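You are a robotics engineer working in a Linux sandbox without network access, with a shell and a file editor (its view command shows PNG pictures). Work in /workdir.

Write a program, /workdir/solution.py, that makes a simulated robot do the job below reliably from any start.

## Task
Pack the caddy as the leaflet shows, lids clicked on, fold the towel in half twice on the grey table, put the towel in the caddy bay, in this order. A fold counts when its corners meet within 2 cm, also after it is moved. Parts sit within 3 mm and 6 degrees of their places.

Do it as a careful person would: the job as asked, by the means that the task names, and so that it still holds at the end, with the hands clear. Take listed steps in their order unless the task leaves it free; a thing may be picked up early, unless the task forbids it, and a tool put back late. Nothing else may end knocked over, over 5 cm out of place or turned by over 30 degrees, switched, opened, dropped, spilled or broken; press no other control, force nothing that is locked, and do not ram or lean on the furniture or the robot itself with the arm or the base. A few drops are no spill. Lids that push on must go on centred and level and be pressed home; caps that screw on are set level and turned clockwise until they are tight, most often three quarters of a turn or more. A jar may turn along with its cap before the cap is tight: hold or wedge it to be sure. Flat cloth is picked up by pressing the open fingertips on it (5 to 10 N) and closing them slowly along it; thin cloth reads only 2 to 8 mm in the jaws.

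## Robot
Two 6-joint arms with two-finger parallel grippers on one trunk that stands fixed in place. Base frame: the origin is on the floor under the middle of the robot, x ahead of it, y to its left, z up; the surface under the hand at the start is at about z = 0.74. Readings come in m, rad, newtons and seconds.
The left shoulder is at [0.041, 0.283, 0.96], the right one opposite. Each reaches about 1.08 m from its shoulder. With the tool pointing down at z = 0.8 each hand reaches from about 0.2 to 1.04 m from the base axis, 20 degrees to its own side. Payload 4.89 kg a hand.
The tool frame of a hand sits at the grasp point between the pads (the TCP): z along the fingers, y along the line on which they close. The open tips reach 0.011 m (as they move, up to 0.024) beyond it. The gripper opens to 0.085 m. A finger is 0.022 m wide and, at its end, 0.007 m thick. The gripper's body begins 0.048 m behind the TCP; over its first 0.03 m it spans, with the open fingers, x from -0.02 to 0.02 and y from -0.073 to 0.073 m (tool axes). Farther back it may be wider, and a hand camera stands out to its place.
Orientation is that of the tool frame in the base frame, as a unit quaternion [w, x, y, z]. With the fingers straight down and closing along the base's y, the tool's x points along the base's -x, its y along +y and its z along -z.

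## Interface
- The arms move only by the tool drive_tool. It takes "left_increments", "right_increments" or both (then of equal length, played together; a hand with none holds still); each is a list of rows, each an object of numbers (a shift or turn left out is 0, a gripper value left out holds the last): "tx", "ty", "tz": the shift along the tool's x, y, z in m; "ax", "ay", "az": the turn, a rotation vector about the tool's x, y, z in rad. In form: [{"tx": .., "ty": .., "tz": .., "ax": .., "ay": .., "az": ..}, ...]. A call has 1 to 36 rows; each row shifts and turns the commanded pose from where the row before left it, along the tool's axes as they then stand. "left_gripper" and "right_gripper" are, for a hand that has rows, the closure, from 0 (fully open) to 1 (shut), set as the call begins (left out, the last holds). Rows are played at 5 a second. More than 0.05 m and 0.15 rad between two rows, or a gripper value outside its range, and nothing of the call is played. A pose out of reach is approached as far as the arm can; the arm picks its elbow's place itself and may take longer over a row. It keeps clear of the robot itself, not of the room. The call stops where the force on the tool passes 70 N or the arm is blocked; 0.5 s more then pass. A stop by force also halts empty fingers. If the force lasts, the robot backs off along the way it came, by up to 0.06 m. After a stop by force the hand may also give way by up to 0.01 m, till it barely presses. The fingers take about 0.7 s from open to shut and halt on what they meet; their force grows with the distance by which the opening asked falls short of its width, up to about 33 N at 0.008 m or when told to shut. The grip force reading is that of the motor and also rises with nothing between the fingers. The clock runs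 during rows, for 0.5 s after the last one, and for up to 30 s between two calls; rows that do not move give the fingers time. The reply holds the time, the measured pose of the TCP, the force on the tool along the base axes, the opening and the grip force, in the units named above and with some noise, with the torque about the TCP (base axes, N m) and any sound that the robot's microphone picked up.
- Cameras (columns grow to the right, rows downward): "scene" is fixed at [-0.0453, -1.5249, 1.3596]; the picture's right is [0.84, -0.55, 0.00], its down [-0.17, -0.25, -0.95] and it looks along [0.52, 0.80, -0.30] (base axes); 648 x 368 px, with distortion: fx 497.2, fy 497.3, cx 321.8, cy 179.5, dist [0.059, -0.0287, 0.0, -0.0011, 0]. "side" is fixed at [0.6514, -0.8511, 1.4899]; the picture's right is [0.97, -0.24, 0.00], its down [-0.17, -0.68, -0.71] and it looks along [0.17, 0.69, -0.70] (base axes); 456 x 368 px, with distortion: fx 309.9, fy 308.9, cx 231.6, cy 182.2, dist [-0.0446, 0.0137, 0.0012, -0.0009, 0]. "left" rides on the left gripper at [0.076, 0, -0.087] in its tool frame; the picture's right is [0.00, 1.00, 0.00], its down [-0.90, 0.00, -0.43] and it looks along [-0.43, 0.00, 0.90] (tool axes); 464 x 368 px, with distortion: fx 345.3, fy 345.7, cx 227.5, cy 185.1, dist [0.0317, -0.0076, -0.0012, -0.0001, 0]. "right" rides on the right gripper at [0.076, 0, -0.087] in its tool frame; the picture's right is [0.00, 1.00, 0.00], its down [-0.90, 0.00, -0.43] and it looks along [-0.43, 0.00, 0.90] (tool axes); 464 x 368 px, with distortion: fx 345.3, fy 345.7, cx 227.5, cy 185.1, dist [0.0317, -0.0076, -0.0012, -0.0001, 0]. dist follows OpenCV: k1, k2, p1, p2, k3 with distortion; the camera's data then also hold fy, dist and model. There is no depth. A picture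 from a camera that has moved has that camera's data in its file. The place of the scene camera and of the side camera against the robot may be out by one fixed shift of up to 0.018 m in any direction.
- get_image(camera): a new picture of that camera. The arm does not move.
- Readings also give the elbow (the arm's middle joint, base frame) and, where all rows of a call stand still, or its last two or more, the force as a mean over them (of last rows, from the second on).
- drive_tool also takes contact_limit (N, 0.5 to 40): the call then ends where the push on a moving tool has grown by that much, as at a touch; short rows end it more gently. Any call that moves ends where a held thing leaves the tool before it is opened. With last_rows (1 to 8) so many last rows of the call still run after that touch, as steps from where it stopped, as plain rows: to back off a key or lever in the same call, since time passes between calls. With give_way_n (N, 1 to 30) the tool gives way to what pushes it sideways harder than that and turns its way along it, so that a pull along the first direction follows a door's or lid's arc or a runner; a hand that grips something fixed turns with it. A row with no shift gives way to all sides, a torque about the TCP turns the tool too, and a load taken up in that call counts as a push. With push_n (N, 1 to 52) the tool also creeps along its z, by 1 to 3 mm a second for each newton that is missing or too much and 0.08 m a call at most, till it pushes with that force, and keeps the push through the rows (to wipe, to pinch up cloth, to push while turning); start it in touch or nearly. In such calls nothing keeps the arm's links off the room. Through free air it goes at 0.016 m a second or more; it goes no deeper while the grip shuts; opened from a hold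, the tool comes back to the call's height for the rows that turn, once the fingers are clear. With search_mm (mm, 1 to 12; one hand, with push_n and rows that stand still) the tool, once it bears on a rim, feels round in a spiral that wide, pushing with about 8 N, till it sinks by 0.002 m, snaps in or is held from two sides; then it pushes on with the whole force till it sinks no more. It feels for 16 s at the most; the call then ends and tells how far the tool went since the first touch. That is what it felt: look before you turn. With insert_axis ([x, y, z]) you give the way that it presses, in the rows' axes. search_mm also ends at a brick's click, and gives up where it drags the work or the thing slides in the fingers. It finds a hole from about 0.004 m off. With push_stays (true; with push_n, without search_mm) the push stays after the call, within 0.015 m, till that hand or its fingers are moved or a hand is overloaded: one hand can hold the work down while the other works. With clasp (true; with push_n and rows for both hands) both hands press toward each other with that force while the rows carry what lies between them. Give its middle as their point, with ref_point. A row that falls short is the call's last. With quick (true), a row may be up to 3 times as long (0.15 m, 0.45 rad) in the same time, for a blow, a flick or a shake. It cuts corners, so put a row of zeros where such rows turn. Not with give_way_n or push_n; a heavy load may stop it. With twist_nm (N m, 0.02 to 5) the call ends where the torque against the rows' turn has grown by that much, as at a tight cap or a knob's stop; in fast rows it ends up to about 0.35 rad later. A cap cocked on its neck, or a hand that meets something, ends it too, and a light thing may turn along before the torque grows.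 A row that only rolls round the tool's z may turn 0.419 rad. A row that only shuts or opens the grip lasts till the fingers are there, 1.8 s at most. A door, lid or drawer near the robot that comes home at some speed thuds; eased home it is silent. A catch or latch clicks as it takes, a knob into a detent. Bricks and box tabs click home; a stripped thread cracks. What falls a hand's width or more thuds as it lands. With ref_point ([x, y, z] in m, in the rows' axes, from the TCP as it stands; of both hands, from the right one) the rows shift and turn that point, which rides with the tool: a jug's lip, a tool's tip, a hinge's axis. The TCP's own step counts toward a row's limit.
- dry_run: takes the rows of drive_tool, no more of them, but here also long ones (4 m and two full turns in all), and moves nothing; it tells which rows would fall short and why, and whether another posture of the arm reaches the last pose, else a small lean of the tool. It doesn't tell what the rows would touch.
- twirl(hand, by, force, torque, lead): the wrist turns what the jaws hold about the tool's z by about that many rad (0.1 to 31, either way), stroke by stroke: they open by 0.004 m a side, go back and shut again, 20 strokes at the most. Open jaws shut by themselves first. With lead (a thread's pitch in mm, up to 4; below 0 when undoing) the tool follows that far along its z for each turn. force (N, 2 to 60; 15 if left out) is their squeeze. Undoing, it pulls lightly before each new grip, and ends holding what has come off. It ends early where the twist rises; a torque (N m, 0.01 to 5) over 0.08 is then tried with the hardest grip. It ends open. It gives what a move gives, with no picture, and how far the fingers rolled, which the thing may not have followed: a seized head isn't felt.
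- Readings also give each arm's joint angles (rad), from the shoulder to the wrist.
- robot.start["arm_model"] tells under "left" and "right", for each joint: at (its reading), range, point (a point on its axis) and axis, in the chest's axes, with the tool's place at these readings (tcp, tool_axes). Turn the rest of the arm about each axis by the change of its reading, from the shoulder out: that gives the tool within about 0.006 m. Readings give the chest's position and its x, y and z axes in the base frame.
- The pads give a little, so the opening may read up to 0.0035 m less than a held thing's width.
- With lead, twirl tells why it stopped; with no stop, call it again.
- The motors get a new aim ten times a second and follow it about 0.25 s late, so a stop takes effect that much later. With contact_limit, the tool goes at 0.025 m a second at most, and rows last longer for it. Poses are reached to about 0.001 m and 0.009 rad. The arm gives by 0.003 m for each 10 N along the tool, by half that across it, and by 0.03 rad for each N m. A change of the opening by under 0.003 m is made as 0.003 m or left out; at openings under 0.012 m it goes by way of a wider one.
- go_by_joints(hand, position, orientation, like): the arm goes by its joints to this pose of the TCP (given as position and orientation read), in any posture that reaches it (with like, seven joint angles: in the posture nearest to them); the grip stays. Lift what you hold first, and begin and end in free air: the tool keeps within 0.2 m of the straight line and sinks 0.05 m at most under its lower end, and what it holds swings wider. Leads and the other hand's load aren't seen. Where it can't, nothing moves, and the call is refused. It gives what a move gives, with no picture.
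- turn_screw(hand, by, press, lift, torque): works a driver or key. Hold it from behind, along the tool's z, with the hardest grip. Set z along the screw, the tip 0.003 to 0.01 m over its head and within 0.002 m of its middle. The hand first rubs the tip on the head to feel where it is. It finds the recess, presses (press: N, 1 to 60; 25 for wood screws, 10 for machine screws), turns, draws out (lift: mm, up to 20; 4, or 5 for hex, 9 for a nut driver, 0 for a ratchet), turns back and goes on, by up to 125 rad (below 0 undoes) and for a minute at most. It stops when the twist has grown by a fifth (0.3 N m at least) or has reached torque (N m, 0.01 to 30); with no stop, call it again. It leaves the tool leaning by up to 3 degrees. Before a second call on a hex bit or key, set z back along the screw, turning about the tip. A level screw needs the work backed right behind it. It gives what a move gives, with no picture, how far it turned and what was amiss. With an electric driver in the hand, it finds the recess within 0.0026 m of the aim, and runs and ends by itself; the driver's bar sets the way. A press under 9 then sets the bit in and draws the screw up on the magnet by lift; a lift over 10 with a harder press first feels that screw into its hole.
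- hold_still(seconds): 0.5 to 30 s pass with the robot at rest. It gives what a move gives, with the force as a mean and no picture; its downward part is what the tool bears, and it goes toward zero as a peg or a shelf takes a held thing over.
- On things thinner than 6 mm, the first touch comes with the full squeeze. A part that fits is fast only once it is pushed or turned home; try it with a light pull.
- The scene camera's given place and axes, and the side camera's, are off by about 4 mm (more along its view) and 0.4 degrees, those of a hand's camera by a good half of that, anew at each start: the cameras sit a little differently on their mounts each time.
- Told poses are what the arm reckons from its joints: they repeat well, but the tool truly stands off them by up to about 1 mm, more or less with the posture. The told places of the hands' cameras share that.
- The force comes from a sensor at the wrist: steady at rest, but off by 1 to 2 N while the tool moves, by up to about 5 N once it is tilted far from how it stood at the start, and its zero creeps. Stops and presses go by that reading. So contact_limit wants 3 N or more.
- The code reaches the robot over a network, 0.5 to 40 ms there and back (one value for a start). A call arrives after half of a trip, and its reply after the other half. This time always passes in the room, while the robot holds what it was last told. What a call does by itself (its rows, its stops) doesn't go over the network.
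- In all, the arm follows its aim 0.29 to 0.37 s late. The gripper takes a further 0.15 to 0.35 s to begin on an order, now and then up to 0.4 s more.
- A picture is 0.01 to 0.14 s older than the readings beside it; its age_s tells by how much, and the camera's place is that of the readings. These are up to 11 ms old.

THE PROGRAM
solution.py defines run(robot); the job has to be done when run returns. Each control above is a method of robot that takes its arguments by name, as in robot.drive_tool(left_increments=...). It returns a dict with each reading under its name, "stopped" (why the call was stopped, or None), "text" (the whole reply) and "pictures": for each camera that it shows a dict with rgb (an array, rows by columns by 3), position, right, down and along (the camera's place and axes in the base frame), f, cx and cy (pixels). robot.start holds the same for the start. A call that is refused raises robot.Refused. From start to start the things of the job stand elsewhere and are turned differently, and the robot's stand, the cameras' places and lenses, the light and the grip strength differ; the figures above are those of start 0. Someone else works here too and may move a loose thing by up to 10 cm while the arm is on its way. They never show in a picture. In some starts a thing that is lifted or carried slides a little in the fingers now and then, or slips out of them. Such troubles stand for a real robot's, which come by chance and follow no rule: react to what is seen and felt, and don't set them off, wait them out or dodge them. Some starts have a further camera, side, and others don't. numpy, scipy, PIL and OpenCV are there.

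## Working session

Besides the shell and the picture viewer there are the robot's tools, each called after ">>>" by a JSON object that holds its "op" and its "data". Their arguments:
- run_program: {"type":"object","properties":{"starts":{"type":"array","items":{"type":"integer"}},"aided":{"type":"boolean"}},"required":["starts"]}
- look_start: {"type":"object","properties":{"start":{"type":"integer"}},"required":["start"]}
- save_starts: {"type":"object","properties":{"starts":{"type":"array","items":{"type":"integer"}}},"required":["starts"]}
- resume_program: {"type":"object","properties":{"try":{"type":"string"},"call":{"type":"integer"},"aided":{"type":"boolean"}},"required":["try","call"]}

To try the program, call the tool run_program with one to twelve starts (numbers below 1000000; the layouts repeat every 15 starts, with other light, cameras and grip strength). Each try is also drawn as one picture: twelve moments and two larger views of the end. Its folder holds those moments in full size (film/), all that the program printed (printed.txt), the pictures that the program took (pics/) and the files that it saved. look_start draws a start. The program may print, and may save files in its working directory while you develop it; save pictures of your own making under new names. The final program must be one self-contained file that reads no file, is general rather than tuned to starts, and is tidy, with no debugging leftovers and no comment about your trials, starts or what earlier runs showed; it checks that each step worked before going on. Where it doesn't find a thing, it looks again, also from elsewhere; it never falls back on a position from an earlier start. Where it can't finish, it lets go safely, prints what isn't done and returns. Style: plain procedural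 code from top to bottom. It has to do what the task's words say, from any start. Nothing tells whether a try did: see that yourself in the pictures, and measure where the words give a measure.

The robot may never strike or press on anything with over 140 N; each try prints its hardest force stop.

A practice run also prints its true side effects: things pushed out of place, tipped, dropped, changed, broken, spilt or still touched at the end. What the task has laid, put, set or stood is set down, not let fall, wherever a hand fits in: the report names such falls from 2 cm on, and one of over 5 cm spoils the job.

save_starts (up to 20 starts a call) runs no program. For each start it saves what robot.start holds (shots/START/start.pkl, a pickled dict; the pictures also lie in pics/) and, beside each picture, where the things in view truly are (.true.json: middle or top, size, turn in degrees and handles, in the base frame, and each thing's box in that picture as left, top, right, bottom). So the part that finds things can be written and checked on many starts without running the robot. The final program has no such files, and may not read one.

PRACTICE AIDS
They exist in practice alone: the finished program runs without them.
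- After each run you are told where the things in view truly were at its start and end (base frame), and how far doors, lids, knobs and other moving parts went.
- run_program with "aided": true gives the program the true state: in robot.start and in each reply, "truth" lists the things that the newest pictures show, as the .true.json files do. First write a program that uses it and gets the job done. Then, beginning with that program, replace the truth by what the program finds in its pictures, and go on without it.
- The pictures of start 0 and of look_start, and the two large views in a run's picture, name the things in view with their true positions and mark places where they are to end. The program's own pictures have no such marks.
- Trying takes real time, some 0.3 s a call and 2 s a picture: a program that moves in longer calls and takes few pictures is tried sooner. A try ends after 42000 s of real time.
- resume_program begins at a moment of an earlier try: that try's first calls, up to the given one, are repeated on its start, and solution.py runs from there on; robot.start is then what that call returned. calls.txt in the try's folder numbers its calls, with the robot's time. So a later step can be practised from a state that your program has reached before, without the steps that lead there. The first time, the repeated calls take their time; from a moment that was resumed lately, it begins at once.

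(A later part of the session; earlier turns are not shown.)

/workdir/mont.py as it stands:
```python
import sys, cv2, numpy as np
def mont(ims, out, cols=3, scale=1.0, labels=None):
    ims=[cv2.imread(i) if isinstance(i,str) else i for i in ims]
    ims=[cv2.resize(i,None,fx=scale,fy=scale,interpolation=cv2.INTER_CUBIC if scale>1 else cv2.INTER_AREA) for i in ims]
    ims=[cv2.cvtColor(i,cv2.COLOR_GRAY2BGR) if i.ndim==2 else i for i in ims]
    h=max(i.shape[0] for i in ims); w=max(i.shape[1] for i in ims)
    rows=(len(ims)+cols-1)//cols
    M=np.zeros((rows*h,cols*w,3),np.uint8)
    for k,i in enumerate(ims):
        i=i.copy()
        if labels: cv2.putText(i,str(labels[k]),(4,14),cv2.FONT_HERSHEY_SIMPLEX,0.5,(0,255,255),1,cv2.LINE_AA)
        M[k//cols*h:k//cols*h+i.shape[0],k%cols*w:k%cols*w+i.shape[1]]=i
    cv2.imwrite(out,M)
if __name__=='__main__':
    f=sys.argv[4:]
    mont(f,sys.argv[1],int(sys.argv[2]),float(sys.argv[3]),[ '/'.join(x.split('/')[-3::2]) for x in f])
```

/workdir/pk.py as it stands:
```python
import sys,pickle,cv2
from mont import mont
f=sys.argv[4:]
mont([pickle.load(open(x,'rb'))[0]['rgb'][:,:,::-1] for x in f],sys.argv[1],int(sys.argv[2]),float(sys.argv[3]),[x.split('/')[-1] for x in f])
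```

>>> {"op": "run_program", "data": {"starts": [1,6,8,11], "aided": true}}

```text
start 1: the program ran to its end; ended at 23 s after 24 calls; force stops 0; side effects: tc towel is still touched; picture: runs/003_start1/film.png
truly, at the start (base frame, m): training caddy middle [0.761, -0.446, 0.77], turned -94.0 degrees; caddy divider middle [0.965, -0.374, 0.782], turned -90.0 degrees; caddy divider middle [0.965, -0.41, 0.782], turned -90.0 degrees; caddy divider middle [0.965, -0.446, 0.782], turned -90.0 degrees; black stopwatch middle [0.991, -0.564, 0.75], turned 61.0 degrees; sports bottle middle [1.068, 0.045, 0.81], turned -91.0 degrees; sports bottle middle [1.016, -0.297, 0.81], turned 11.0 degrees; sports bottle middle [0.755, 0.022, 0.81], turned 39.0 degrees; sports bottle middle [0.969, -0.03, 0.81], turned -19.0 degrees; bottle lid middle [0.688, -0.177, 0.757], turned 40.0 degrees; bottle lid middle [0.868, -0.135, 0.757], turned -15.0 degrees; bottle lid middle [0.775, -0.079, 0.757], turned 149.0 degrees; bottle lid middle [0.83, -0.22, 0.757], turned -128.0 degrees; towel middle [0.798, 0.245, 0.756], its own corners [[0.873, 0.335, 0.746], [0.881, 0.179, 0.743], [0.746, 0.131, 0.762], [0.642, 0.351, 0.743]], 42% lying open; grey table top [0.945, -0.175, 0.74], turned -90.0 degrees; caddy bay top [0.73, -0.416, 0.744], turned -94.0 degrees
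truly, at the end (base frame, m): training caddy middle [0.761, -0.446, 0.77], turned -94.0 degrees; caddy divider middle [0.965, -0.374, 0.782], turned -90.0 degrees; caddy divider middle [0.965, -0.41, 0.782], turned -90.0 degrees; caddy divider middle [0.965, -0.446, 0.782], turned -90.0 degrees; black stopwatch middle [0.991, -0.564, 0.75], turned 61.0 degrees; sports bottle middle [1.068, 0.045, 0.81], turned -91.0 degrees; sports bottle middle [1.016, -0.297, 0.81], turned 11.0 degrees; sports bottle middle [0.755, 0.022, 0.81], turned 39.0 degrees; sports bottle middle [0.969, -0.03, 0.81], turned -19.0 degrees; bottle lid middle [0.688, -0.177, 0.757], turned 40.0 degrees; bottle lid middle [0.868, -0.135, 0.757], turned -15.0 degrees; bottle lid middle [0.775, -0.079, 0.757], turned 149.0 degrees; bottle lid middle [0.83, -0.22, 0.757], turned -128.0 degrees; towel middle [0.771, 0.247, 0.98], its own corners [[0.885, 0.247, 0.847], [0.726, 0.288, 0.746], [0.722, 0.197, 0.983], [0.753, 0.247, 1.179]], 13% lying open; grey table top [0.945, -0.175, 0.74], turned -90.0 degrees; caddy bay top [0.73, -0.416, 0.744], turned -94.0 degrees
ft3s wall 1.4 ['stopped', 'text', 'taken', 'truth', 'pictures']
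snap lift3h wall 1.2 ['stopped', 'text', 'taken', 'truth', 'pictures']
[{'name': 'training caddy', 'centre': [0.761, -0.446, 0.77], 'size': [0.331, 0.262, 0.06], 'yaw': -94.0, 'tilt': 0, 'foot_top_z': [0.74, 0.8]}, {'name': 'caddy divider', 'centre': [0.965, -0.374, 0.782], 'size': [0.003, 0.063, 0.076], 'yaw': -90.0, 'tilt': 0, 'foot_top_z': [0.744, 0.82]}, {'name': 'caddy divider', 'centre': [0.965, -0.41, 0.782], 'size': [0.003, 0.063, 0.076], 'yaw': -90.0, 'tilt': 0, 'foot_top_z': [0.744, 0.82]}, {'name': 'caddy divider', 'centre': [0.965, -0.446, 0.782], 'size': [0.003, 0.063, 0.076], 'yaw': -90.0, 'tilt': 0, 'foot_top_z': [0.744, 0.82]}, {'name': 'black stopwatch', 'centre': [0.991, -0.564, 0.75], 'size': [0.049, 0.064, 0.02], 'yaw': 61.0, 'tilt': 0, 'foot_top_z': [0.74, 0.76]}, {'name': 'sports bottle', 'centre': [1.068, 0.045, 0.81], 'size': [0.056, 0.056, 0.14], 'yaw': -91.0, 'tilt': 0, 'foot_top_z': [0.74, 0.88]}, {'name': 'sports bottle', 'centre': [1.016, -0.297, 0.81], 'size': [0.056, 0.056, 0.14], 'yaw': 11.0, 'tilt': 0, 'foot_top_z': [0.74, 0.88]}, {'name': 'sports bottle', 'centre': [0.755, 0.022, 0.81], 'size': [0.056, 0.056, 0.14], 'yaw': 39.0, 'tilt': 0, 'foot_top_z': [0.74, 0.88]}, {'name': 'sports bottle', 'centre': [0.969, -0.03, 0.81], 'size': [0.056, 0.056, 0.14], 'yaw': -19.0, 'tilt': 0, 'foot_top_z': [0.74, 0.88]}, {'name': 'bottle lid', 'centre': [0.688, -0.177, 0.757], 'size': [0.048, 0.047, 0.034], 'yaw': 40.0, 'tilt': 0, 'foot_top_z': [0.74, 0.774]}, {'name': 'bottle lid', 'centre': [0.868, -0.135, 0.757], 'size': [0.048, 0.047, 0.034], 'yaw': -15.0, 'tilt': 0, 'foot_top_z': [0.74, 0.774]}, {'name': 'bottle lid', 'centre': [0.775, -0.079, 0.757], 'size': [0.048, 0.047, 0.034], 'yaw': 149.0, 'tilt': 0, 'foot_top_z': [0.74, 0.774]}, {'name': 'bottle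 lid', 'centre': [0.83, -0.22, 0.757], 'size': [0.048, 0.047, 0.034], 'yaw': -128.0, 'tilt': 0, 'foot_top_z': [0.74, 0.774]}, {'name': 'towel', 'centre': [0.771, 0.247, 0.98], 'corners': [[0.799, 0.162, 0.972], [0.885, 0.246, 0.847], [0.77, 0.32, 0.78], [0.706, 0.228, 0.842]], 'top_z': 1.204, 'own_corners': [[0.885, 0.246, 0.847], [0.726, 0.288, 0.746], [0.722, 0.197, 0.983], [0.753, 0.247, 1.179]], 'lies_open': 0.13}, {'name': 'grey table', 'top': [0.945, -0.175, 0.74], 'size': [1.23, 0.68], 'yaw': -90.0}, {'name': 'caddy bay', 'top': [0.73, -0.416, 0.744], 'size': [0.264, 0.182], 'yaw': -94.0}]
clock 1798598289.0270529

start 6: the program ran to its end; ended at 29 s after 24 calls; force stops 0; side effects: tc towel is still touched; picture: runs/003_start6/film.png
truly, at the start (base frame, m): training caddy middle [0.772, -0.348, 0.77], turned -94.0 degrees; caddy divider middle [0.965, -0.274, 0.782], turned -90.0 degrees; caddy divider middle [0.965, -0.31, 0.782], turned -90.0 degrees; caddy divider middle [0.965, -0.346, 0.782], turned -90.0 degrees; black stopwatch middle [0.953, -0.59, 0.75], turned -3.0 degrees; sports bottle middle [1.012, 0.07, 0.81], turned -44.0 degrees; sports bottle middle [0.914, -0.092, 0.81], turned 47.0 degrees; sports bottle middle [0.979, -0.201, 0.81], turned 172.0 degrees; sports bottle middle [0.688, 0.011, 0.81], turned 40.0 degrees; bottle lid middle [0.724, 0.114, 0.757], turned -177.0 degrees; bottle lid middle [0.793, -0.117, 0.757], turned -37.0 degrees; bottle lid middle [0.775, -0.014, 0.757], turned 73.0 degrees; bottle lid middle [0.676, -0.087, 0.757], turned -128.0 degrees; towel middle [0.806, 0.329, 0.756], its own corners [[0.876, 0.424, 0.743], [0.89, 0.267, 0.742], [0.762, 0.206, 0.76], [0.639, 0.424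, 0.743]], 43% lying open; grey table top [0.945, -0.075, 0.74], turned -90.0 degrees; caddy bay top [0.74, -0.318, 0.744], turned -94.0 degrees
truly, at the end (base frame, m): training caddy middle [0.772, -0.348, 0.77], turned -94.0 degrees; caddy divider middle [0.965, -0.274, 0.782], turned -90.0 degrees; caddy divider middle [0.965, -0.31, 0.782], turned -90.0 degrees; caddy divider middle [0.965, -0.346, 0.782], turned -90.0 degrees; black stopwatch middle [0.953, -0.59, 0.75], turned -3.0 degrees; sports bottle middle [1.012, 0.07, 0.81], turned -44.0 degrees; sports bottle middle [0.914, -0.092, 0.81], turned 47.0 degrees; sports bottle middle [0.979, -0.201, 0.81], turned 172.0 degrees; sports bottle middle [0.688, 0.011, 0.81], turned 40.0 degrees; bottle lid middle [0.724, 0.114, 0.757], turned -177.0 degrees; bottle lid middle [0.793, -0.117, 0.757], turned -37.0 degrees; bottle lid middle [0.775, -0.014, 0.757], turned 73.0 degrees; bottle lid middle [0.676, -0.087, 0.757], turned -128.0 degrees; towel middle [0.781, 0.336, 0.977], its own corners [[0.814, 0.421, 0.835], [0.724, 0.348, 0.745], [0.746, 0.275, 0.977], [0.765, 0.333, 1.182]], 13% lying open; grey table top [0.945, -0.075, 0.74], turned -90.0 degrees; caddy bay top [0.74, -0.318, 0.744], turned -94.0 degrees
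wall 1.1 ['stopped', 'text', 'taken', 'truth', 'pictures']
snap lift3h wall 1.1 ['stopped', 'text', 'taken', 'truth', 'pictures']
[{'name': 'training caddy', 'centre': [0.772, -0.348, 0.77], 'size': [0.331, 0.262, 0.06], 'yaw': -94.0, 'tilt': 0, 'foot_top_z': [0.74, 0.8]}, {'name': 'caddy divider', 'centre': [0.965, -0.274, 0.782], 'size': [0.003, 0.063, 0.076], 'yaw': -90.0, 'tilt': 0, 'foot_top_z': [0.744, 0.82]}, {'name': 'caddy divider', 'centre': [0.965, -0.31, 0.782], 'size': [0.003, 0.063, 0.076], 'yaw': -90.0, 'tilt': 0, 'foot_top_z': [0.744, 0.82]}, {'name': 'caddy divider', 'centre': [0.965, -0.346, 0.782], 'size': [0.003, 0.063, 0.076], 'yaw': -90.0, 'tilt': 0, 'foot_top_z': [0.744, 0.82]}, {'name': 'black stopwatch', 'centre': [0.953, -0.59, 0.75], 'size': [0.049, 0.064, 0.02], 'yaw': -3.0, 'tilt': 0, 'foot_top_z': [0.74, 0.76]}, {'name': 'sports bottle', 'centre': [1.012, 0.07, 0.81], 'size': [0.056, 0.056, 0.14], 'yaw': -44.0, 'tilt': 0, 'foot_top_z': [0.74, 0.88]}, {'name': 'sports bottle', 'centre': [0.914, -0.092, 0.81], 'size': [0.056, 0.056, 0.14], 'yaw': 47.0, 'tilt': 0, 'foot_top_z': [0.74, 0.88]}, {'name': 'sports bottle', 'centre': [0.979, -0.201, 0.81], 'size': [0.056, 0.056, 0.14], 'yaw': 172.0, 'tilt': 0, 'foot_top_z': [0.74, 0.88]}, {'name': 'sports bottle', 'centre': [0.688, 0.011, 0.81], 'size': [0.056, 0.056, 0.14], 'yaw': 40.0, 'tilt': 0, 'foot_top_z': [0.74, 0.88]}, {'name': 'bottle lid', 'centre': [0.724, 0.114, 0.757], 'size': [0.048, 0.047, 0.034], 'yaw': -177.0, 'tilt': 0, 'foot_top_z': [0.74, 0.774]}, {'name': 'bottle lid', 'centre': [0.793, -0.117, 0.757], 'size': [0.048, 0.047, 0.034], 'yaw': -37.0, 'tilt': 0, 'foot_top_z': [0.74, 0.774]}, {'name': 'bottle lid', 'centre': [0.775, -0.014, 0.757], 'size': [0.048, 0.047, 0.034], 'yaw':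 73.0, 'tilt': 0, 'foot_top_z': [0.74, 0.774]}, {'name': 'bottle lid', 'centre': [0.676, -0.087, 0.757], 'size': [0.048, 0.047, 0.034], 'yaw': -128.0, 'tilt': 0, 'foot_top_z': [0.74, 0.774]}, {'name': 'towel', 'centre': [0.781, 0.335, 0.977], 'corners': [[0.785, 0.254, 0.976], [0.858, 0.351, 0.825], [0.815, 0.421, 0.835], [0.713, 0.329, 0.781]], 'top_z': 1.204, 'own_corners': [[0.815, 0.421, 0.835], [0.724, 0.348, 0.745], [0.746, 0.275, 0.977], [0.765, 0.333, 1.182]], 'lies_open': 0.13}, {'name': 'grey table', 'top': [0.945, -0.075, 0.74], 'size': [1.23, 0.68], 'yaw': -90.0}, {'name': 'caddy bay', 'top': [0.74, -0.318, 0.744], 'size': [0.264, 0.182], 'yaw': -94.0}]
clock 1798598376.8077395

start 8: the program ran to its end; ended at 26 s after 24 calls; force stops 0; side effects: tc towel is still touched; picture: runs/003_start8/film.png
truly, at the start (base frame, m): training caddy middle [0.758, -0.419, 0.77], turned -94.0 degrees; caddy divider middle [0.965, -0.374, 0.782], turned -90.0 degrees; caddy divider middle [0.965, -0.41, 0.782], turned -90.0 degrees; caddy divider middle [0.965, -0.446, 0.782], turned -90.0 degrees; black stopwatch middle [0.969, -0.577, 0.75], turned -159.0 degrees; sports bottle middle [1.054, -0.116, 0.81], turned 69.0 degrees; sports bottle middle [0.78, -0.167, 0.81], turned 89.0 degrees; sports bottle middle [0.988, -0.225, 0.81], turned -112.0 degrees; sports bottle middle [0.814, 0.048, 0.81], turned -127.0 degrees; bottle lid middle [1.032, -0.007, 0.757], turned 54.0 degrees; bottle lid middle [0.912, -0.074, 0.757], turned 152.0 degrees; bottle lid middle [0.712, -0.088, 0.757], turned -63.0 degrees; bottle lid middle [0.657, -0.198, 0.757], turned 26.0 degrees; towel middle [0.79, 0.216, 0.757], its own corners [[0.853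, 0.314, 0.743], [0.873, 0.16, 0.742], [0.771, 0.123, 0.783], [0.618, 0.298, 0.743]], 41% lying open; grey table top [0.945, -0.175, 0.74], turned -90.0 degrees; caddy bay top [0.726, -0.389, 0.744], turned -94.0 degrees
truly, at the end (base frame, m): training caddy middle [0.758, -0.419, 0.77], turned -94.0 degrees; caddy divider middle [0.965, -0.374, 0.782], turned -90.0 degrees; caddy divider middle [0.965, -0.41, 0.782], turned -90.0 degrees; caddy divider middle [0.965, -0.446, 0.782], turned -90.0 degrees; black stopwatch middle [0.969, -0.577, 0.75], turned -159.0 degrees; sports bottle middle [1.054, -0.116, 0.81], turned 69.0 degrees; sports bottle middle [0.78, -0.167, 0.81], turned 89.0 degrees; sports bottle middle [0.988, -0.225, 0.81], turned -112.0 degrees; sports bottle middle [0.814, 0.048, 0.81], turned -127.0 degrees; bottle lid middle [1.032, -0.007, 0.757], turned 54.0 degrees; bottle lid middle [0.912, -0.074, 0.757], turned 152.0 degrees; bottle lid middle [0.712, -0.088, 0.757], turned -63.0 degrees; bottle lid middle [0.657, -0.198, 0.757], turned 26.0 degrees; towel middle [0.76, 0.213, 0.967], its own corners [[0.864, 0.222, 0.825], [0.699, 0.212, 0.743], [0.714, 0.189, 0.97], [0.749, 0.217, 1.177]], 12% lying open; grey table top [0.945, -0.175, 0.74], turned -90.0 degrees; caddy bay top [0.726, -0.389, 0.744], turned -94.0 degrees
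l 1.1 ['stopped', 'text', 'taken', 'truth', 'pictures']
snap lift3h wall 1.5 ['stopped', 'text', 'taken', 'truth', 'pictures']
[{'name': 'training caddy', 'centre': [0.758, -0.419, 0.77], 'size': [0.331, 0.262, 0.06], 'yaw': -94.0, 'tilt': 0, 'foot_top_z': [0.74, 0.8]}, {'name': 'caddy divider', 'centre': [0.965, -0.374, 0.782], 'size': [0.003, 0.063, 0.076], 'yaw': -90.0, 'tilt': 0, 'foot_top_z': [0.744, 0.82]}, {'name': 'caddy divider', 'centre': [0.965, -0.41, 0.782], 'size': [0.003, 0.063, 0.076], 'yaw': -90.0, 'tilt': 0, 'foot_top_z': [0.744, 0.82]}, {'name': 'caddy divider', 'centre': [0.965, -0.446, 0.782], 'size': [0.003, 0.063, 0.076], 'yaw': -90.0, 'tilt': 0, 'foot_top_z': [0.744, 0.82]}, {'name': 'black stopwatch', 'centre': [0.969, -0.577, 0.75], 'size': [0.049, 0.064, 0.02], 'yaw': -159.0, 'tilt': 0, 'foot_top_z': [0.74, 0.76]}, {'name': 'sports bottle', 'centre': [1.054, -0.116, 0.81], 'size': [0.056, 0.056, 0.14], 'yaw': 69.0, 'tilt': 0, 'foot_top_z': [0.74, 0.88]}, {'name': 'sports bottle', 'centre': [0.78, -0.167, 0.81], 'size': [0.056, 0.056, 0.14], 'yaw': 89.0, 'tilt': 0, 'foot_top_z': [0.74, 0.88]}, {'name': 'sports bottle', 'centre': [0.988, -0.225, 0.81], 'size': [0.056, 0.056, 0.14], 'yaw': -112.0, 'tilt': 0, 'foot_top_z': [0.74, 0.88]}, {'name': 'sports bottle', 'centre': [0.814, 0.048, 0.81], 'size': [0.056, 0.056, 0.14], 'yaw': -127.0, 'tilt': 0, 'foot_top_z': [0.74, 0.88]}, {'name': 'bottle lid', 'centre': [1.032, -0.007, 0.757], 'size': [0.048, 0.047, 0.034], 'yaw': 54.0, 'tilt': 0, 'foot_top_z': [0.74, 0.774]}, {'name': 'bottle lid', 'centre': [0.912, -0.074, 0.757], 'size': [0.048, 0.047, 0.034], 'yaw': 152.0, 'tilt': 0, 'foot_top_z': [0.74, 0.774]}, {'name': 'bottle lid', 'centre': [0.712, -0.088, 0.757], 'size': [0.048, 0.047, 0.034], 'yaw':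 -63.0, 'tilt': 0, 'foot_top_z': [0.74, 0.774]}, {'name': 'bottle lid', 'centre': [0.657, -0.198, 0.757], 'size': [0.048, 0.047, 0.034], 'yaw': 26.0, 'tilt': 0, 'foot_top_z': [0.74, 0.774]}, {'name': 'towel', 'centre': [0.76, 0.213, 0.967], 'corners': [[0.808, 0.143, 0.951], [0.864, 0.222, 0.825], [0.734, 0.284, 0.775], [0.699, 0.212, 0.743]], 'top_z': 1.204, 'own_corners': [[0.864, 0.222, 0.825], [0.699, 0.212, 0.743], [0.714, 0.189, 0.97], [0.749, 0.217, 1.177]], 'lies_open': 0.12}, {'name': 'grey table', 'top': [0.945, -0.175, 0.74], 'size': [1.23, 0.68], 'yaw': -90.0}, {'name': 'caddy bay', 'top': [0.726, -0.389, 0.744], 'size': [0.264, 0.182], 'yaw': -94.0}]
clock 1798598348.0976007

start 11: the program ran to its end; ended at 24 s after 24 calls; force stops 0; side effects: tc towel is still touched; picture: runs/003_start11/film.png
truly, at the start (base frame, m): training caddy middle [0.778, -0.333, 0.77], turned -88.0 degrees; caddy divider middle [0.965, -0.224, 0.782], turned -90.0 degrees; caddy divider middle [0.965, -0.26, 0.782], turned -90.0 degrees; caddy divider middle [0.965, -0.296, 0.782], turned -90.0 degrees; black stopwatch middle [0.886, -0.586, 0.75], turned -71.0 degrees; sports bottle middle [0.977, -0.112, 0.81], turned -65.0 degrees; sports bottle middle [0.662, 0.051, 0.81], turned -147.0 degrees; sports bottle middle [0.831, 0.045, 0.81], turned -83.0 degrees; sports bottle middle [0.963, 0.119, 0.81], turned -25.0 degrees; bottle lid middle [0.842, 0.18, 0.757], turned 168.0 degrees; bottle lid middle [0.788, -0.094, 0.757], turned -141.0 degrees; bottle lid middle [0.693, 0.184, 0.757], turned -128.0 degrees; bottle lid middle [0.879, -0.054, 0.757], turned 169.0 degrees; towel middle [0.835, 0.397, 0.757], its own corners [[0.86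, 0.486, 0.743], [0.942, 0.344, 0.746], [0.829, 0.284, 0.783], [0.651, 0.443, 0.743]], 40% lying open; grey table top [0.945, -0.025, 0.74], turned -90.0 degrees; caddy bay top [0.743, -0.307, 0.744], turned -88.0 degrees
truly, at the end (base frame, m): training caddy middle [0.778, -0.333, 0.77], turned -88.0 degrees; caddy divider middle [0.965, -0.224, 0.782], turned -90.0 degrees; caddy divider middle [0.965, -0.26, 0.782], turned -90.0 degrees; caddy divider middle [0.965, -0.296, 0.782], turned -90.0 degrees; black stopwatch middle [0.886, -0.586, 0.75], turned -71.0 degrees; sports bottle middle [0.977, -0.112, 0.81], turned -65.0 degrees; sports bottle middle [0.662, 0.051, 0.81], turned -147.0 degrees; sports bottle middle [0.831, 0.045, 0.81], turned -83.0 degrees; sports bottle middle [0.963, 0.119, 0.81], turned -25.0 degrees; bottle lid middle [0.842, 0.18, 0.757], turned 168.0 degrees; bottle lid middle [0.788, -0.094, 0.757], turned -141.0 degrees; bottle lid middle [0.693, 0.184, 0.757], turned -128.0 degrees; bottle lid middle [0.879, -0.054, 0.757], turned 169.0 degrees; towel middle [0.816, 0.412, 0.994], its own corners [[0.856, 0.364, 0.868], [0.801, 0.439, 0.762], [0.738, 0.328, 0.994], [0.795, 0.398, 1.175]], 13% lying open; grey table top [0.945, -0.025, 0.74], turned -90.0 degrees; caddy bay top [0.743, -0.307, 0.744], turned -88.0 degrees
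 1.8 ['stopped', 'text', 'taken', 'truth', 'pictures']
snap lift3h wall 1.6 ['stopped', 'text', 'taken', 'truth', 'pictures']
[{'name': 'training caddy', 'centre': [0.778, -0.333, 0.77], 'size': [0.331, 0.262, 0.06], 'yaw': -88.0, 'tilt': 0, 'foot_top_z': [0.74, 0.8]}, {'name': 'caddy divider', 'centre': [0.965, -0.224, 0.782], 'size': [0.003, 0.063, 0.076], 'yaw': -90.0, 'tilt': 0, 'foot_top_z': [0.744, 0.82]}, {'name': 'caddy divider', 'centre': [0.965, -0.26, 0.782], 'size': [0.003, 0.063, 0.076], 'yaw': -90.0, 'tilt': 0, 'foot_top_z': [0.744, 0.82]}, {'name': 'caddy divider', 'centre': [0.965, -0.296, 0.782], 'size': [0.003, 0.063, 0.076], 'yaw': -90.0, 'tilt': 0, 'foot_top_z': [0.744, 0.82]}, {'name': 'black stopwatch', 'centre': [0.886, -0.586, 0.75], 'size': [0.049, 0.064, 0.02], 'yaw': -71.0, 'tilt': 0, 'foot_top_z': [0.74, 0.76]}, {'name': 'sports bottle', 'centre': [0.977, -0.112, 0.81], 'size': [0.056, 0.056, 0.14], 'yaw': -65.0, 'tilt': 0, 'foot_top_z': [0.74, 0.88]}, {'name': 'sports bottle', 'centre': [0.662, 0.051, 0.81], 'size': [0.056, 0.056, 0.14], 'yaw': -147.0, 'tilt': 0, 'foot_top_z': [0.74, 0.88]}, {'name': 'sports bottle', 'centre': [0.831, 0.045, 0.81], 'size': [0.056, 0.056, 0.14], 'yaw': -83.0, 'tilt': 0, 'foot_top_z': [0.74, 0.88]}, {'name': 'sports bottle', 'centre': [0.963, 0.119, 0.81], 'size': [0.056, 0.056, 0.14], 'yaw': -25.0, 'tilt': 0, 'foot_top_z': [0.74, 0.88]}, {'name': 'bottle lid', 'centre': [0.842, 0.18, 0.757], 'size': [0.048, 0.047, 0.034], 'yaw': 168.0, 'tilt': 0, 'foot_top_z': [0.74, 0.774]}, {'name': 'bottle lid', 'centre': [0.788, -0.094, 0.757], 'size': [0.048, 0.047, 0.034], 'yaw': -141.0, 'tilt': 0, 'foot_top_z': [0.74, 0.774]}, {'name': 'bottle lid', 'centre': [0.693, 0.184, 0.757], 'size': [0.048, 0.047, 0.034], 'yaw':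 -128.0, 'tilt': 0, 'foot_top_z': [0.74, 0.774]}, {'name': 'bottle lid', 'centre': [0.879, -0.054, 0.757], 'size': [0.048, 0.047, 0.034], 'yaw': 169.0, 'tilt': 0, 'foot_top_z': [0.74, 0.774]}, {'name': 'towel', 'centre': [0.816, 0.412, 0.994], 'corners': [[0.864, 0.342, 0.955], [0.854, 0.495, 0.836], [0.817, 0.506, 0.811], [0.739, 0.329, 0.994]], 'top_z': 1.212, 'own_corners': [[0.856, 0.364, 0.868], [0.801, 0.439, 0.762], [0.739, 0.329, 0.994], [0.795, 0.398, 1.175]], 'lies_open': 0.13}, {'name': 'grey table', 'top': [0.945, -0.025, 0.74], 'size': [1.23, 0.68], 'yaw': -90.0}, {'name': 'caddy bay', 'top': [0.743, -0.307, 0.744], 'size': [0.264, 0.182], 'yaw': -88.0}]
clock 1798598271.781876
```

```bash
cd /workdir; grep -h clock runs/003_*/printed.txt; grep -v '^snap\|^\[{' runs/003_start1/printed.txt | cut -c1-260; python3 pk.py v/a.png 4 1 runs/003_start1/{surveyL,surveyR,above,touch,pinched,lift1,lift3h,lift3s}.pkl;  python3 pk.py v/b.png 3 1 runs/003_start{1,6,8}/{lift2,lift3,lift3s}.pkl
```

```text
clock 1798598006.4688487
clock 1798598289.0270529
clock 1798598011.4648576
clock 1798598271.781876
clock 1798598006.4434342
clock 1798598376.8077395
clock 1798598008.562427
clock 1798598348.0976007
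clock 1798598006.4688487
both [0.7 0.1 1.2] [ 0.7  -0.45  1.2 ] err [-0.3 -0.1  0. ] [-0.3 -0.3 -0.7] F [-0.2, 0.7, -0.4] [0.1, -0.2, -0.2] open 0.0852 0.0852 stop None t 1.9 wall 4.8
move left [0.6709 0.3313 0.85  ] err mm [-0.2493 -0.2293 -0.5   ] rot [-0.2085  0.1489  0.2462] F [0.2, 0.5, 0.6] open 0.0424 stop None t 4.8 wall 6.1 []
move left [0.6709 0.3313 0.775 ] err mm [-0.0493 -0.5293 -0.1   ] rot [0.2562 0.006  0.1451] F [0.0, 0.3, 0.0] open 0.0424 stop None t 5.9 wall 2.7 []
move left [0.6709 0.3313 0.745 ] err mm [-0.1493 -0.4293 21.2   ] rot [0.2562 0.006  0.1451] F [-0.7, 0.0, 2.7] open 0.0424 stop stopped in row 6 (left hand): the force on the tool changed by as much as was asked; the commanded pose now lies on the row's line,
touch [0.6708, 0.3309, 0.7662] F [-0.7, 0.0, 2.7] open 0.0424 gf 0.7 stop stopped in row 6 (left hand): the force on the tool changed by as much as was asked; the commanded pose now lies on the row's line, as far along as the tool got t 7.6 wall 14.2 ["stopped
push [0.671, 0.3307, 0.7654] F [-1.7, 0.1, 7.8] open 0.0428 gf 0.7 stop None t 9.1 wall 16.0 []
g0.6 [0.6714, 0.3309, 0.7665] F [0.3, -0.2, 7.3] open 0.0331 gf 0.7 stop None t 10.3 wall 13.9 []
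g0.7 [0.6712, 0.3311, 0.7669] F [-1.1, 0.3, 7.5] open 0.0244 gf 1.6 stop None t 11.8 wall 19.8 []
g0.8 [0.6712, 0.3311, 0.7672] F [-1.3, 0.4, 7.5] open 0.0168 gf 0.7 stop None t 13.3 wall 22.3 []
g0.9 [0.6713, 0.3308, 0.7674] F [1.0, 1.5, 6.7] open 0.0085 gf 2.7 stop None t 14.8 wall 25.1 []
g1.0 [0.6712, 0.3311, 0.7672] F [-1.6, 0.3, 7.3] open 0.0048 gf 27.5 stop None t 16.2 wall 30.5 []
move left [0.6709 0.3313 0.82  ] err mm [-0.7493  0.1707 -3.    ] rot [-0.0536  0.1013 -0.1112] F [-0.5, 0.3, -0.5] open 0.0048 stop None t 17.5 wall 22.6 []
move left [0.768 0.245 1.   ] err mm [-0.3 -1.2  0.5] rot [-0.0536  0.1013 -0.1112] F [-0.3, -0.1, -0.5] open 0.0048 stop None t 19.8 wall 36.9 []
move left [0.768 0.245 1.22 ] err mm [-0.8 -0.5 -0.5] rot [-0.1013 -0.0536 -0.1112] F [-0.2, 0.2, -0.8] open 0.0048 stop None t 22.9 wall 52.7 []
clock 1798598289.0270529
```

View /workdir/v/a.png

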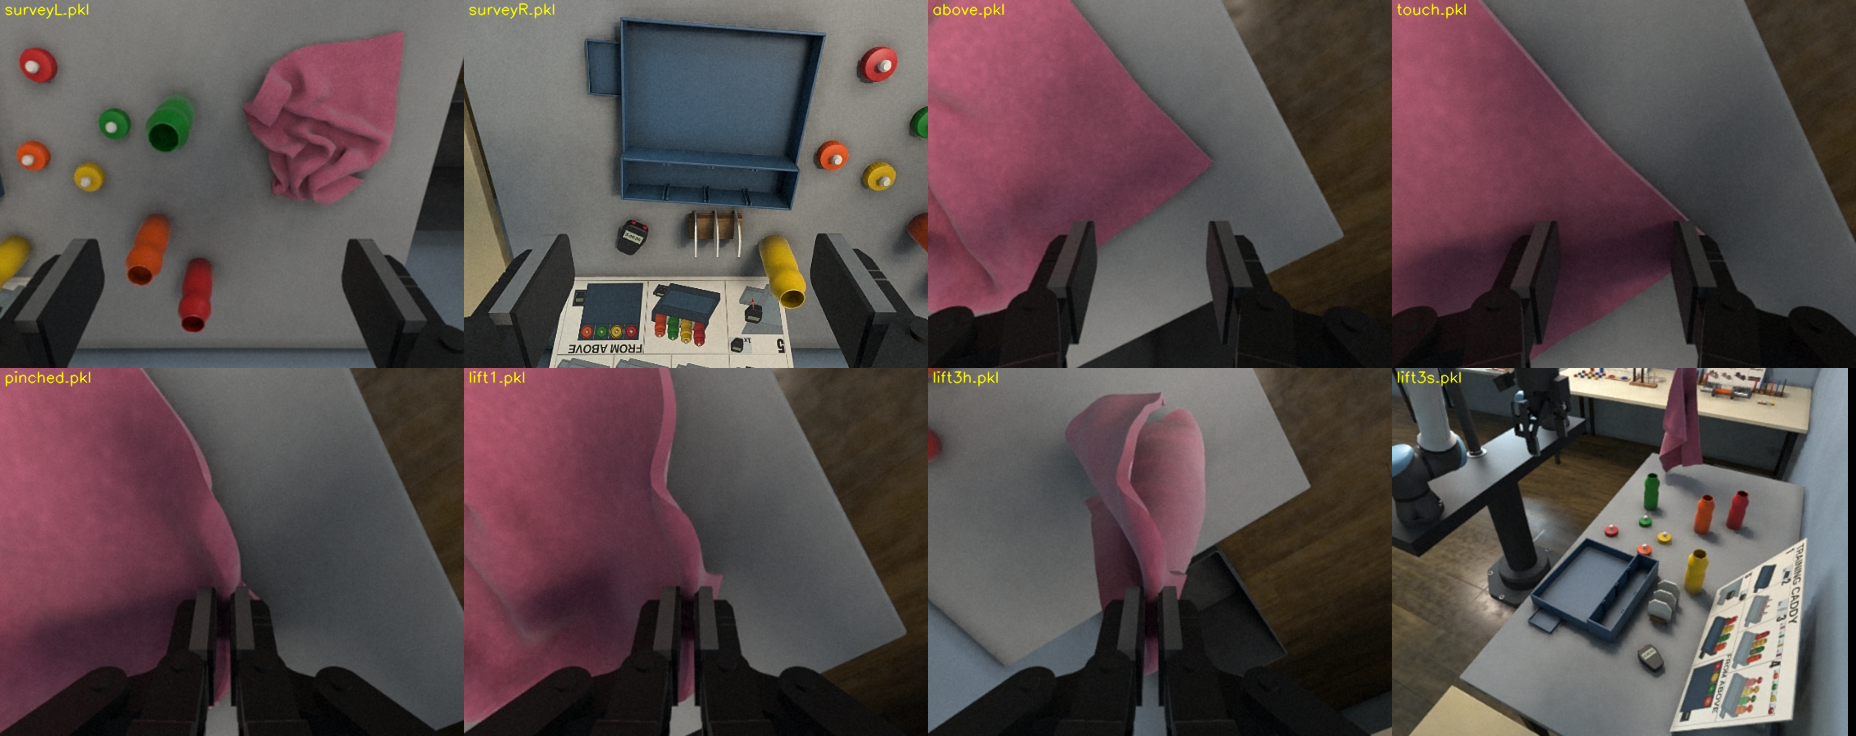

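View /workdir/v/b.png

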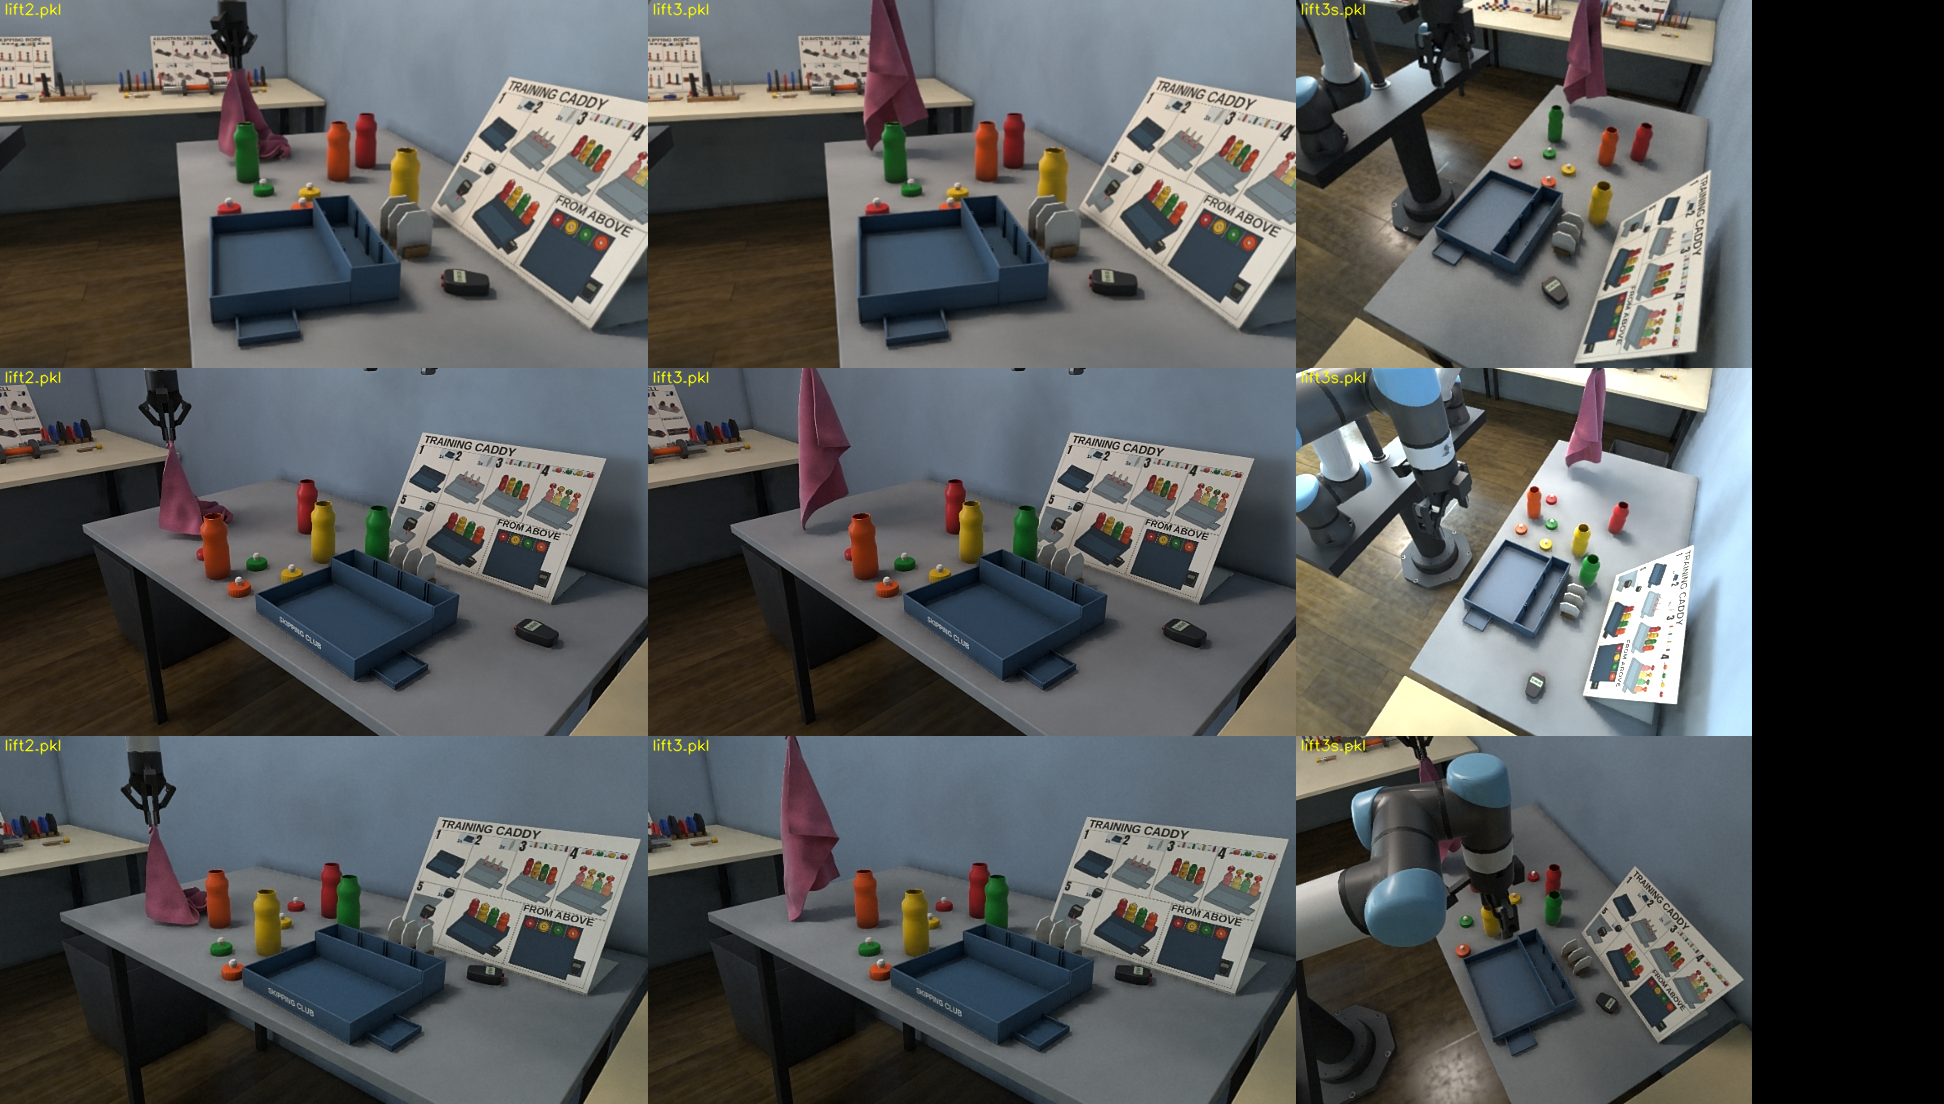

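```bash
cd /workdir
cat > geo.py <<'E'
import numpy as np, cv2, pickle
def axes(p): return np.array([p['right'],p['down'],p['along']],float)
def project(p,X):
    c=(np.asarray(X,float)-p['position'])@axes(p).T
    x,y=c[...,0]/c[...,2],c[...,1]/c[...,2]; k1,k2,p1,p2,k3=p['dist']; r2=x*x+y*y
    s=1+r2*(k1+r2*(k2+r2*k3))
    return np.stack([p['f']*(x*s+2*p1*x*y+p2*(r2+2*x*x))+p['cx'],p['fy']*(y*s+p1*(r2+2*y*y)+2*p2*x*y)+p['cy']],-1)
def rays(p,uv):
    K=np.array([[p['f'],0,p['cx']],[0,p['fy'],p['cy']],[0,0,1.]])
    n=cv2.undistortPoints(np.asarray(uv,float).reshape(-1,1,2),K,np.array(p['dist'],float)).reshape(-1,2)
    return np.c_[n,np.ones(len(n))]@axes(p)
def onplane(p,uv,z):
    d=rays(p,uv); return p['position']+d*((z-p['position'][2])/d[:,2])[:,None]
def tri(obs):
    A=np.zeros((3,3));b=np.zeros(3)
    for p,uv in obs:
        d=rays(p,[uv])[0]; d/=np.linalg.norm(d); M=np.eye(3)-np.outer(d,d); A+=M;b+=M@p['position']
    return np.linalg.solve(A,b)
def load(f): return pickle.load(open(f,'rb'))[0]
def ortho(p,origin,ang,ur,vr,z,res):
    u=np.arange(ur[1],ur[0],-res); v=np.arange(vr[1],vr[0],-res)
    U,V=np.meshgrid(u,v,indexing='ij'); c,s=np.cos(ang),np.sin(ang)
    X=np.stack([origin[0]+c*U-s*V,origin[1]+s*U+c*V,np.full_like(U,z)],-1)
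    m=project(p,X).astype(np.float32)
    return cv2.remap(p['rgb'][:,:,::-1].copy(),m[...,0],m[...,1],cv2.INTER_CUBIC)
def grid(im,ur,vr,res,step=0.01,gain=1.6):
    im=np.clip(im.astype(float)*gain,0,255).astype(np.uint8)
    for u in np.arange(np.ceil(ur[0]/step)*step,ur[1],step):
        r=int(round((ur[1]-u)/res)); cv2.line(im,(0,r),(12,r),(0,255,255),1); cv2.putText(im,'%d'%round(u*1000),(14,r+4),0,0.35,(0,255,255))
        for v in np.arange(np.ceil(vr[0]/step)*step,vr[1],step): cv2.circle(im,(int(round((vr[1]-v)/res)),r),1,(0,255,255),-1)
    for v in np.arange(np.ceil(vr[0]/step)*step,vr[1],step):
        c=int(round((vr[1]-v)/res)); cv2.putText(im,'%d'%round(v*1000),(c-10,12),0,0.35,(0,255,255))
    return im
E
python3 - <<'E'
from geo import *; from mont import mont
o=(0.73,-0.37);a=np.radians(-6); ur=(0.08,0.18);vr=(-0.15,0.15);res=0.0002
ims=[grid(ortho(load(f'runs/002_start0/{n}.pkl'),o,a,ur,vr,0.80,res),ur,vr,res,gain=2) for n in ('cad0','cad1','cad2')]
mont(ims,'v/a.png',1)
E
```

```text
(no output)
```

View /workdir/v/a.png

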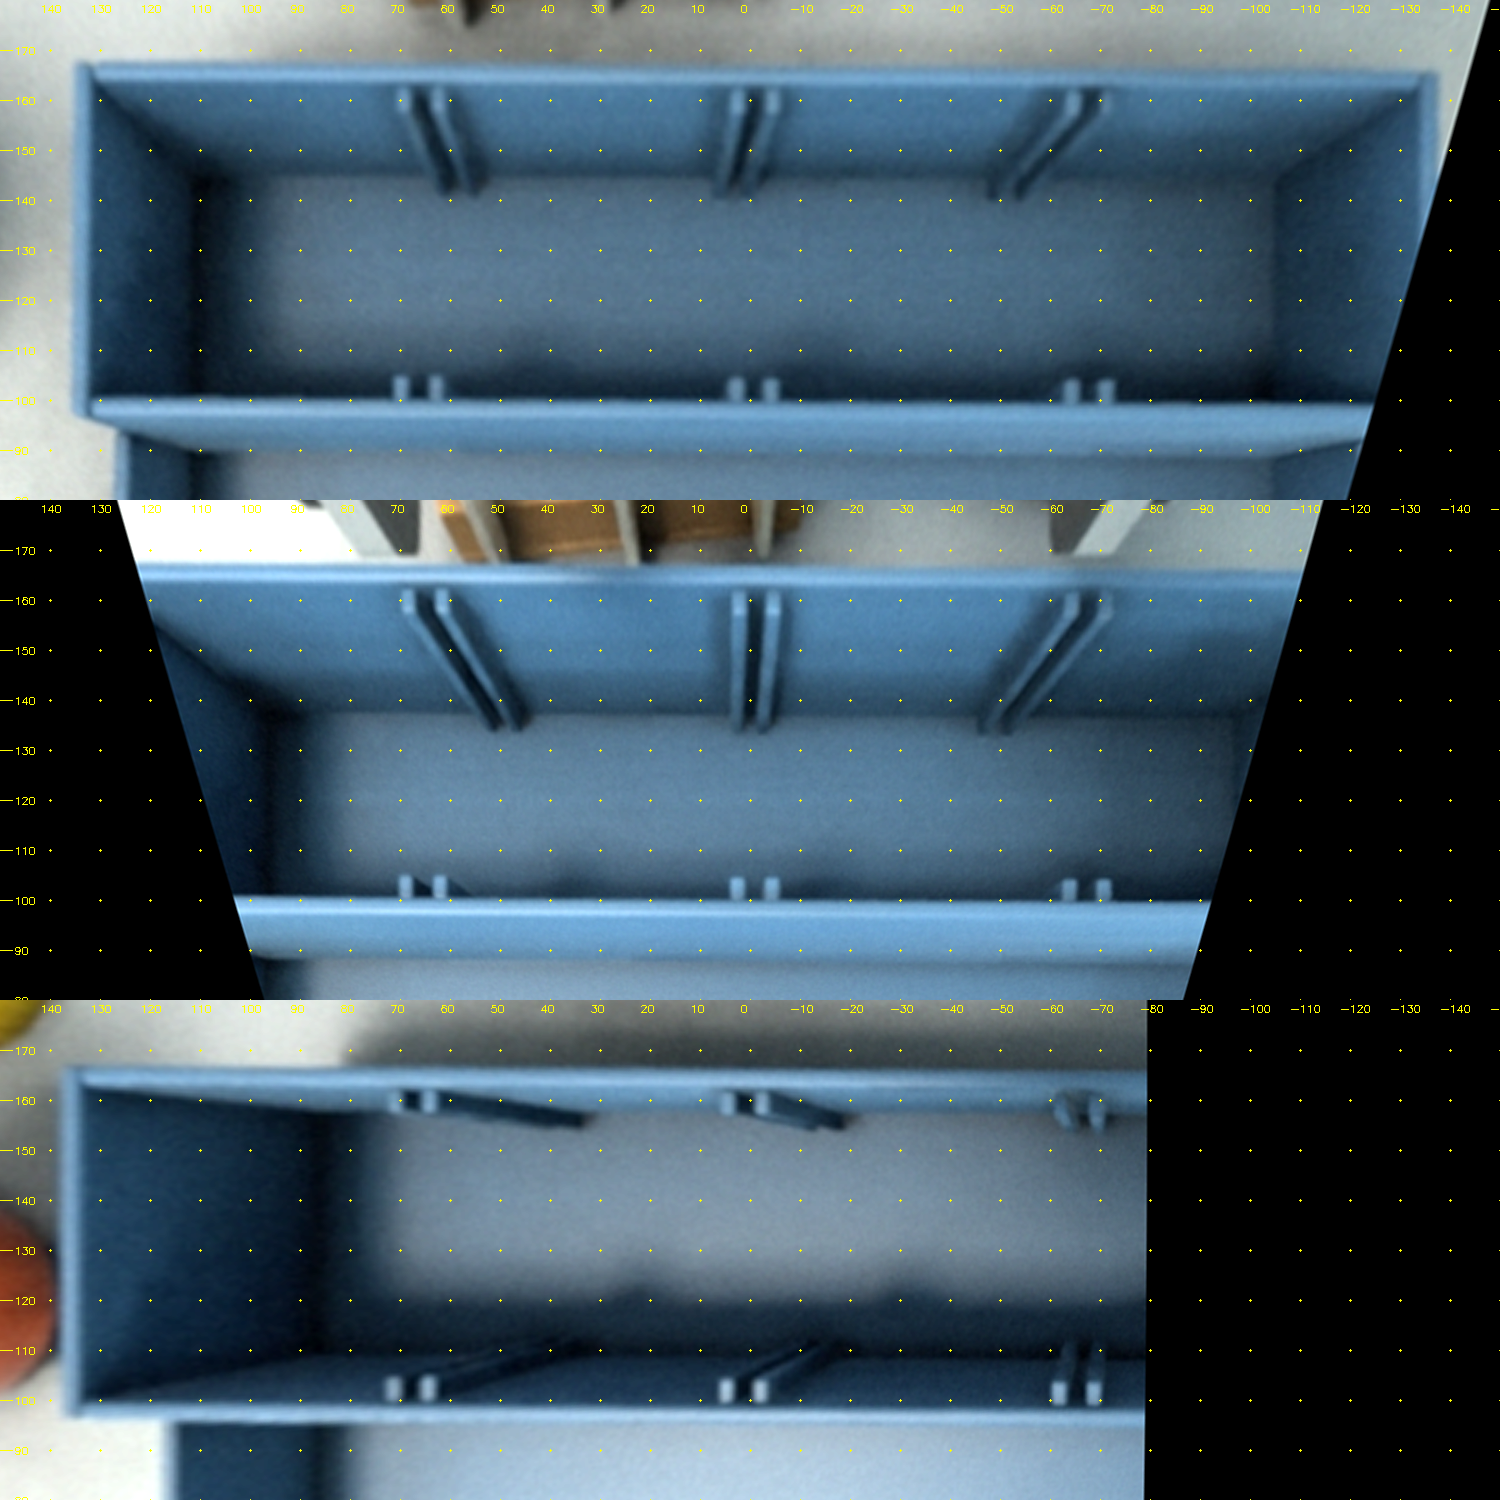

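```bash
cd /workdir; python3 - <<'E'
from geo import *; from mont import mont
L=lambda n: load(f'runs/002_start0/{n}.pkl')
o=(0.73,-0.37);a=np.radians(-6); res=0.0002
ur=(-0.08,0.03);vr=(-0.21,-0.11)
ims=[grid(ortho(L('pocket'),o,a,ur,vr,0.754,res),ur,vr,res,gain=2)]
ur=(-0.055,0.055);vr=(-0.05,0.05)
for n in ('watch','div0'): ims.append(grid(ortho(L(n),(0.979,-0.491),np.radians(51+90),ur,vr,0.76,res),ur,vr,res,gain=2.5))
ims.append(grid(ortho(L('lid'),(0.695,0.067),0,ur,vr,0.756,res),ur,vr,res,gain=1.6))
# vertical planes
def vert(p,o,ax,hr,zr,res):
    h=np.arange(hr[1],hr[0],-res); z=np.arange(zr[1],zr[0],-res); Z,H=np.meshgrid(z,h,indexing='ij')
    X=np.stack([o[0]+ax[0]*H,o[1]+ax[1]*H,Z+0.74],-1); m=project(p,X).astype(np.float32)
    return grid(cv2.remap(p['rgb'][:,:,::-1].copy(),m[...,0],m[...,1],cv2.INTER_CUBIC),zr,hr,res,gain=1.3)
ims.append(vert(L('cad2'),(0.965,-0.3255),(1,0),(-0.05,0.05),(-0.01,0.1),res))
ims.append(vert(L('watch'),(0.965,-0.3975),(1,0),(-0.05,0.05),(-0.01,0.1),res))
mont(ims,'v/a.png',3)
import json
ims=[]
for s,b in ((1,(0.755,0.022)),(5,(0.706,-0.121)),(2,(0.656,-0.039))):
    p=pickle.load(open(f'shots/{s}/start.pkl','rb'))['pictures']['scene']; r=p['right']
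    ims.append(vert(p,b,r[:2],(-0.05,0.05),(-0.02,0.16),0.00025))
p=pickle.load(open(f'shots/5/start.pkl','rb'))['pictures']['scene']
ims.append(vert(p,(0.67,0.022),p['right'][:2],(-0.05,0.05),(-0.02,0.16),0.00025))
mont(ims,'v/b.png',4)
E
```

```text
(no output)
```

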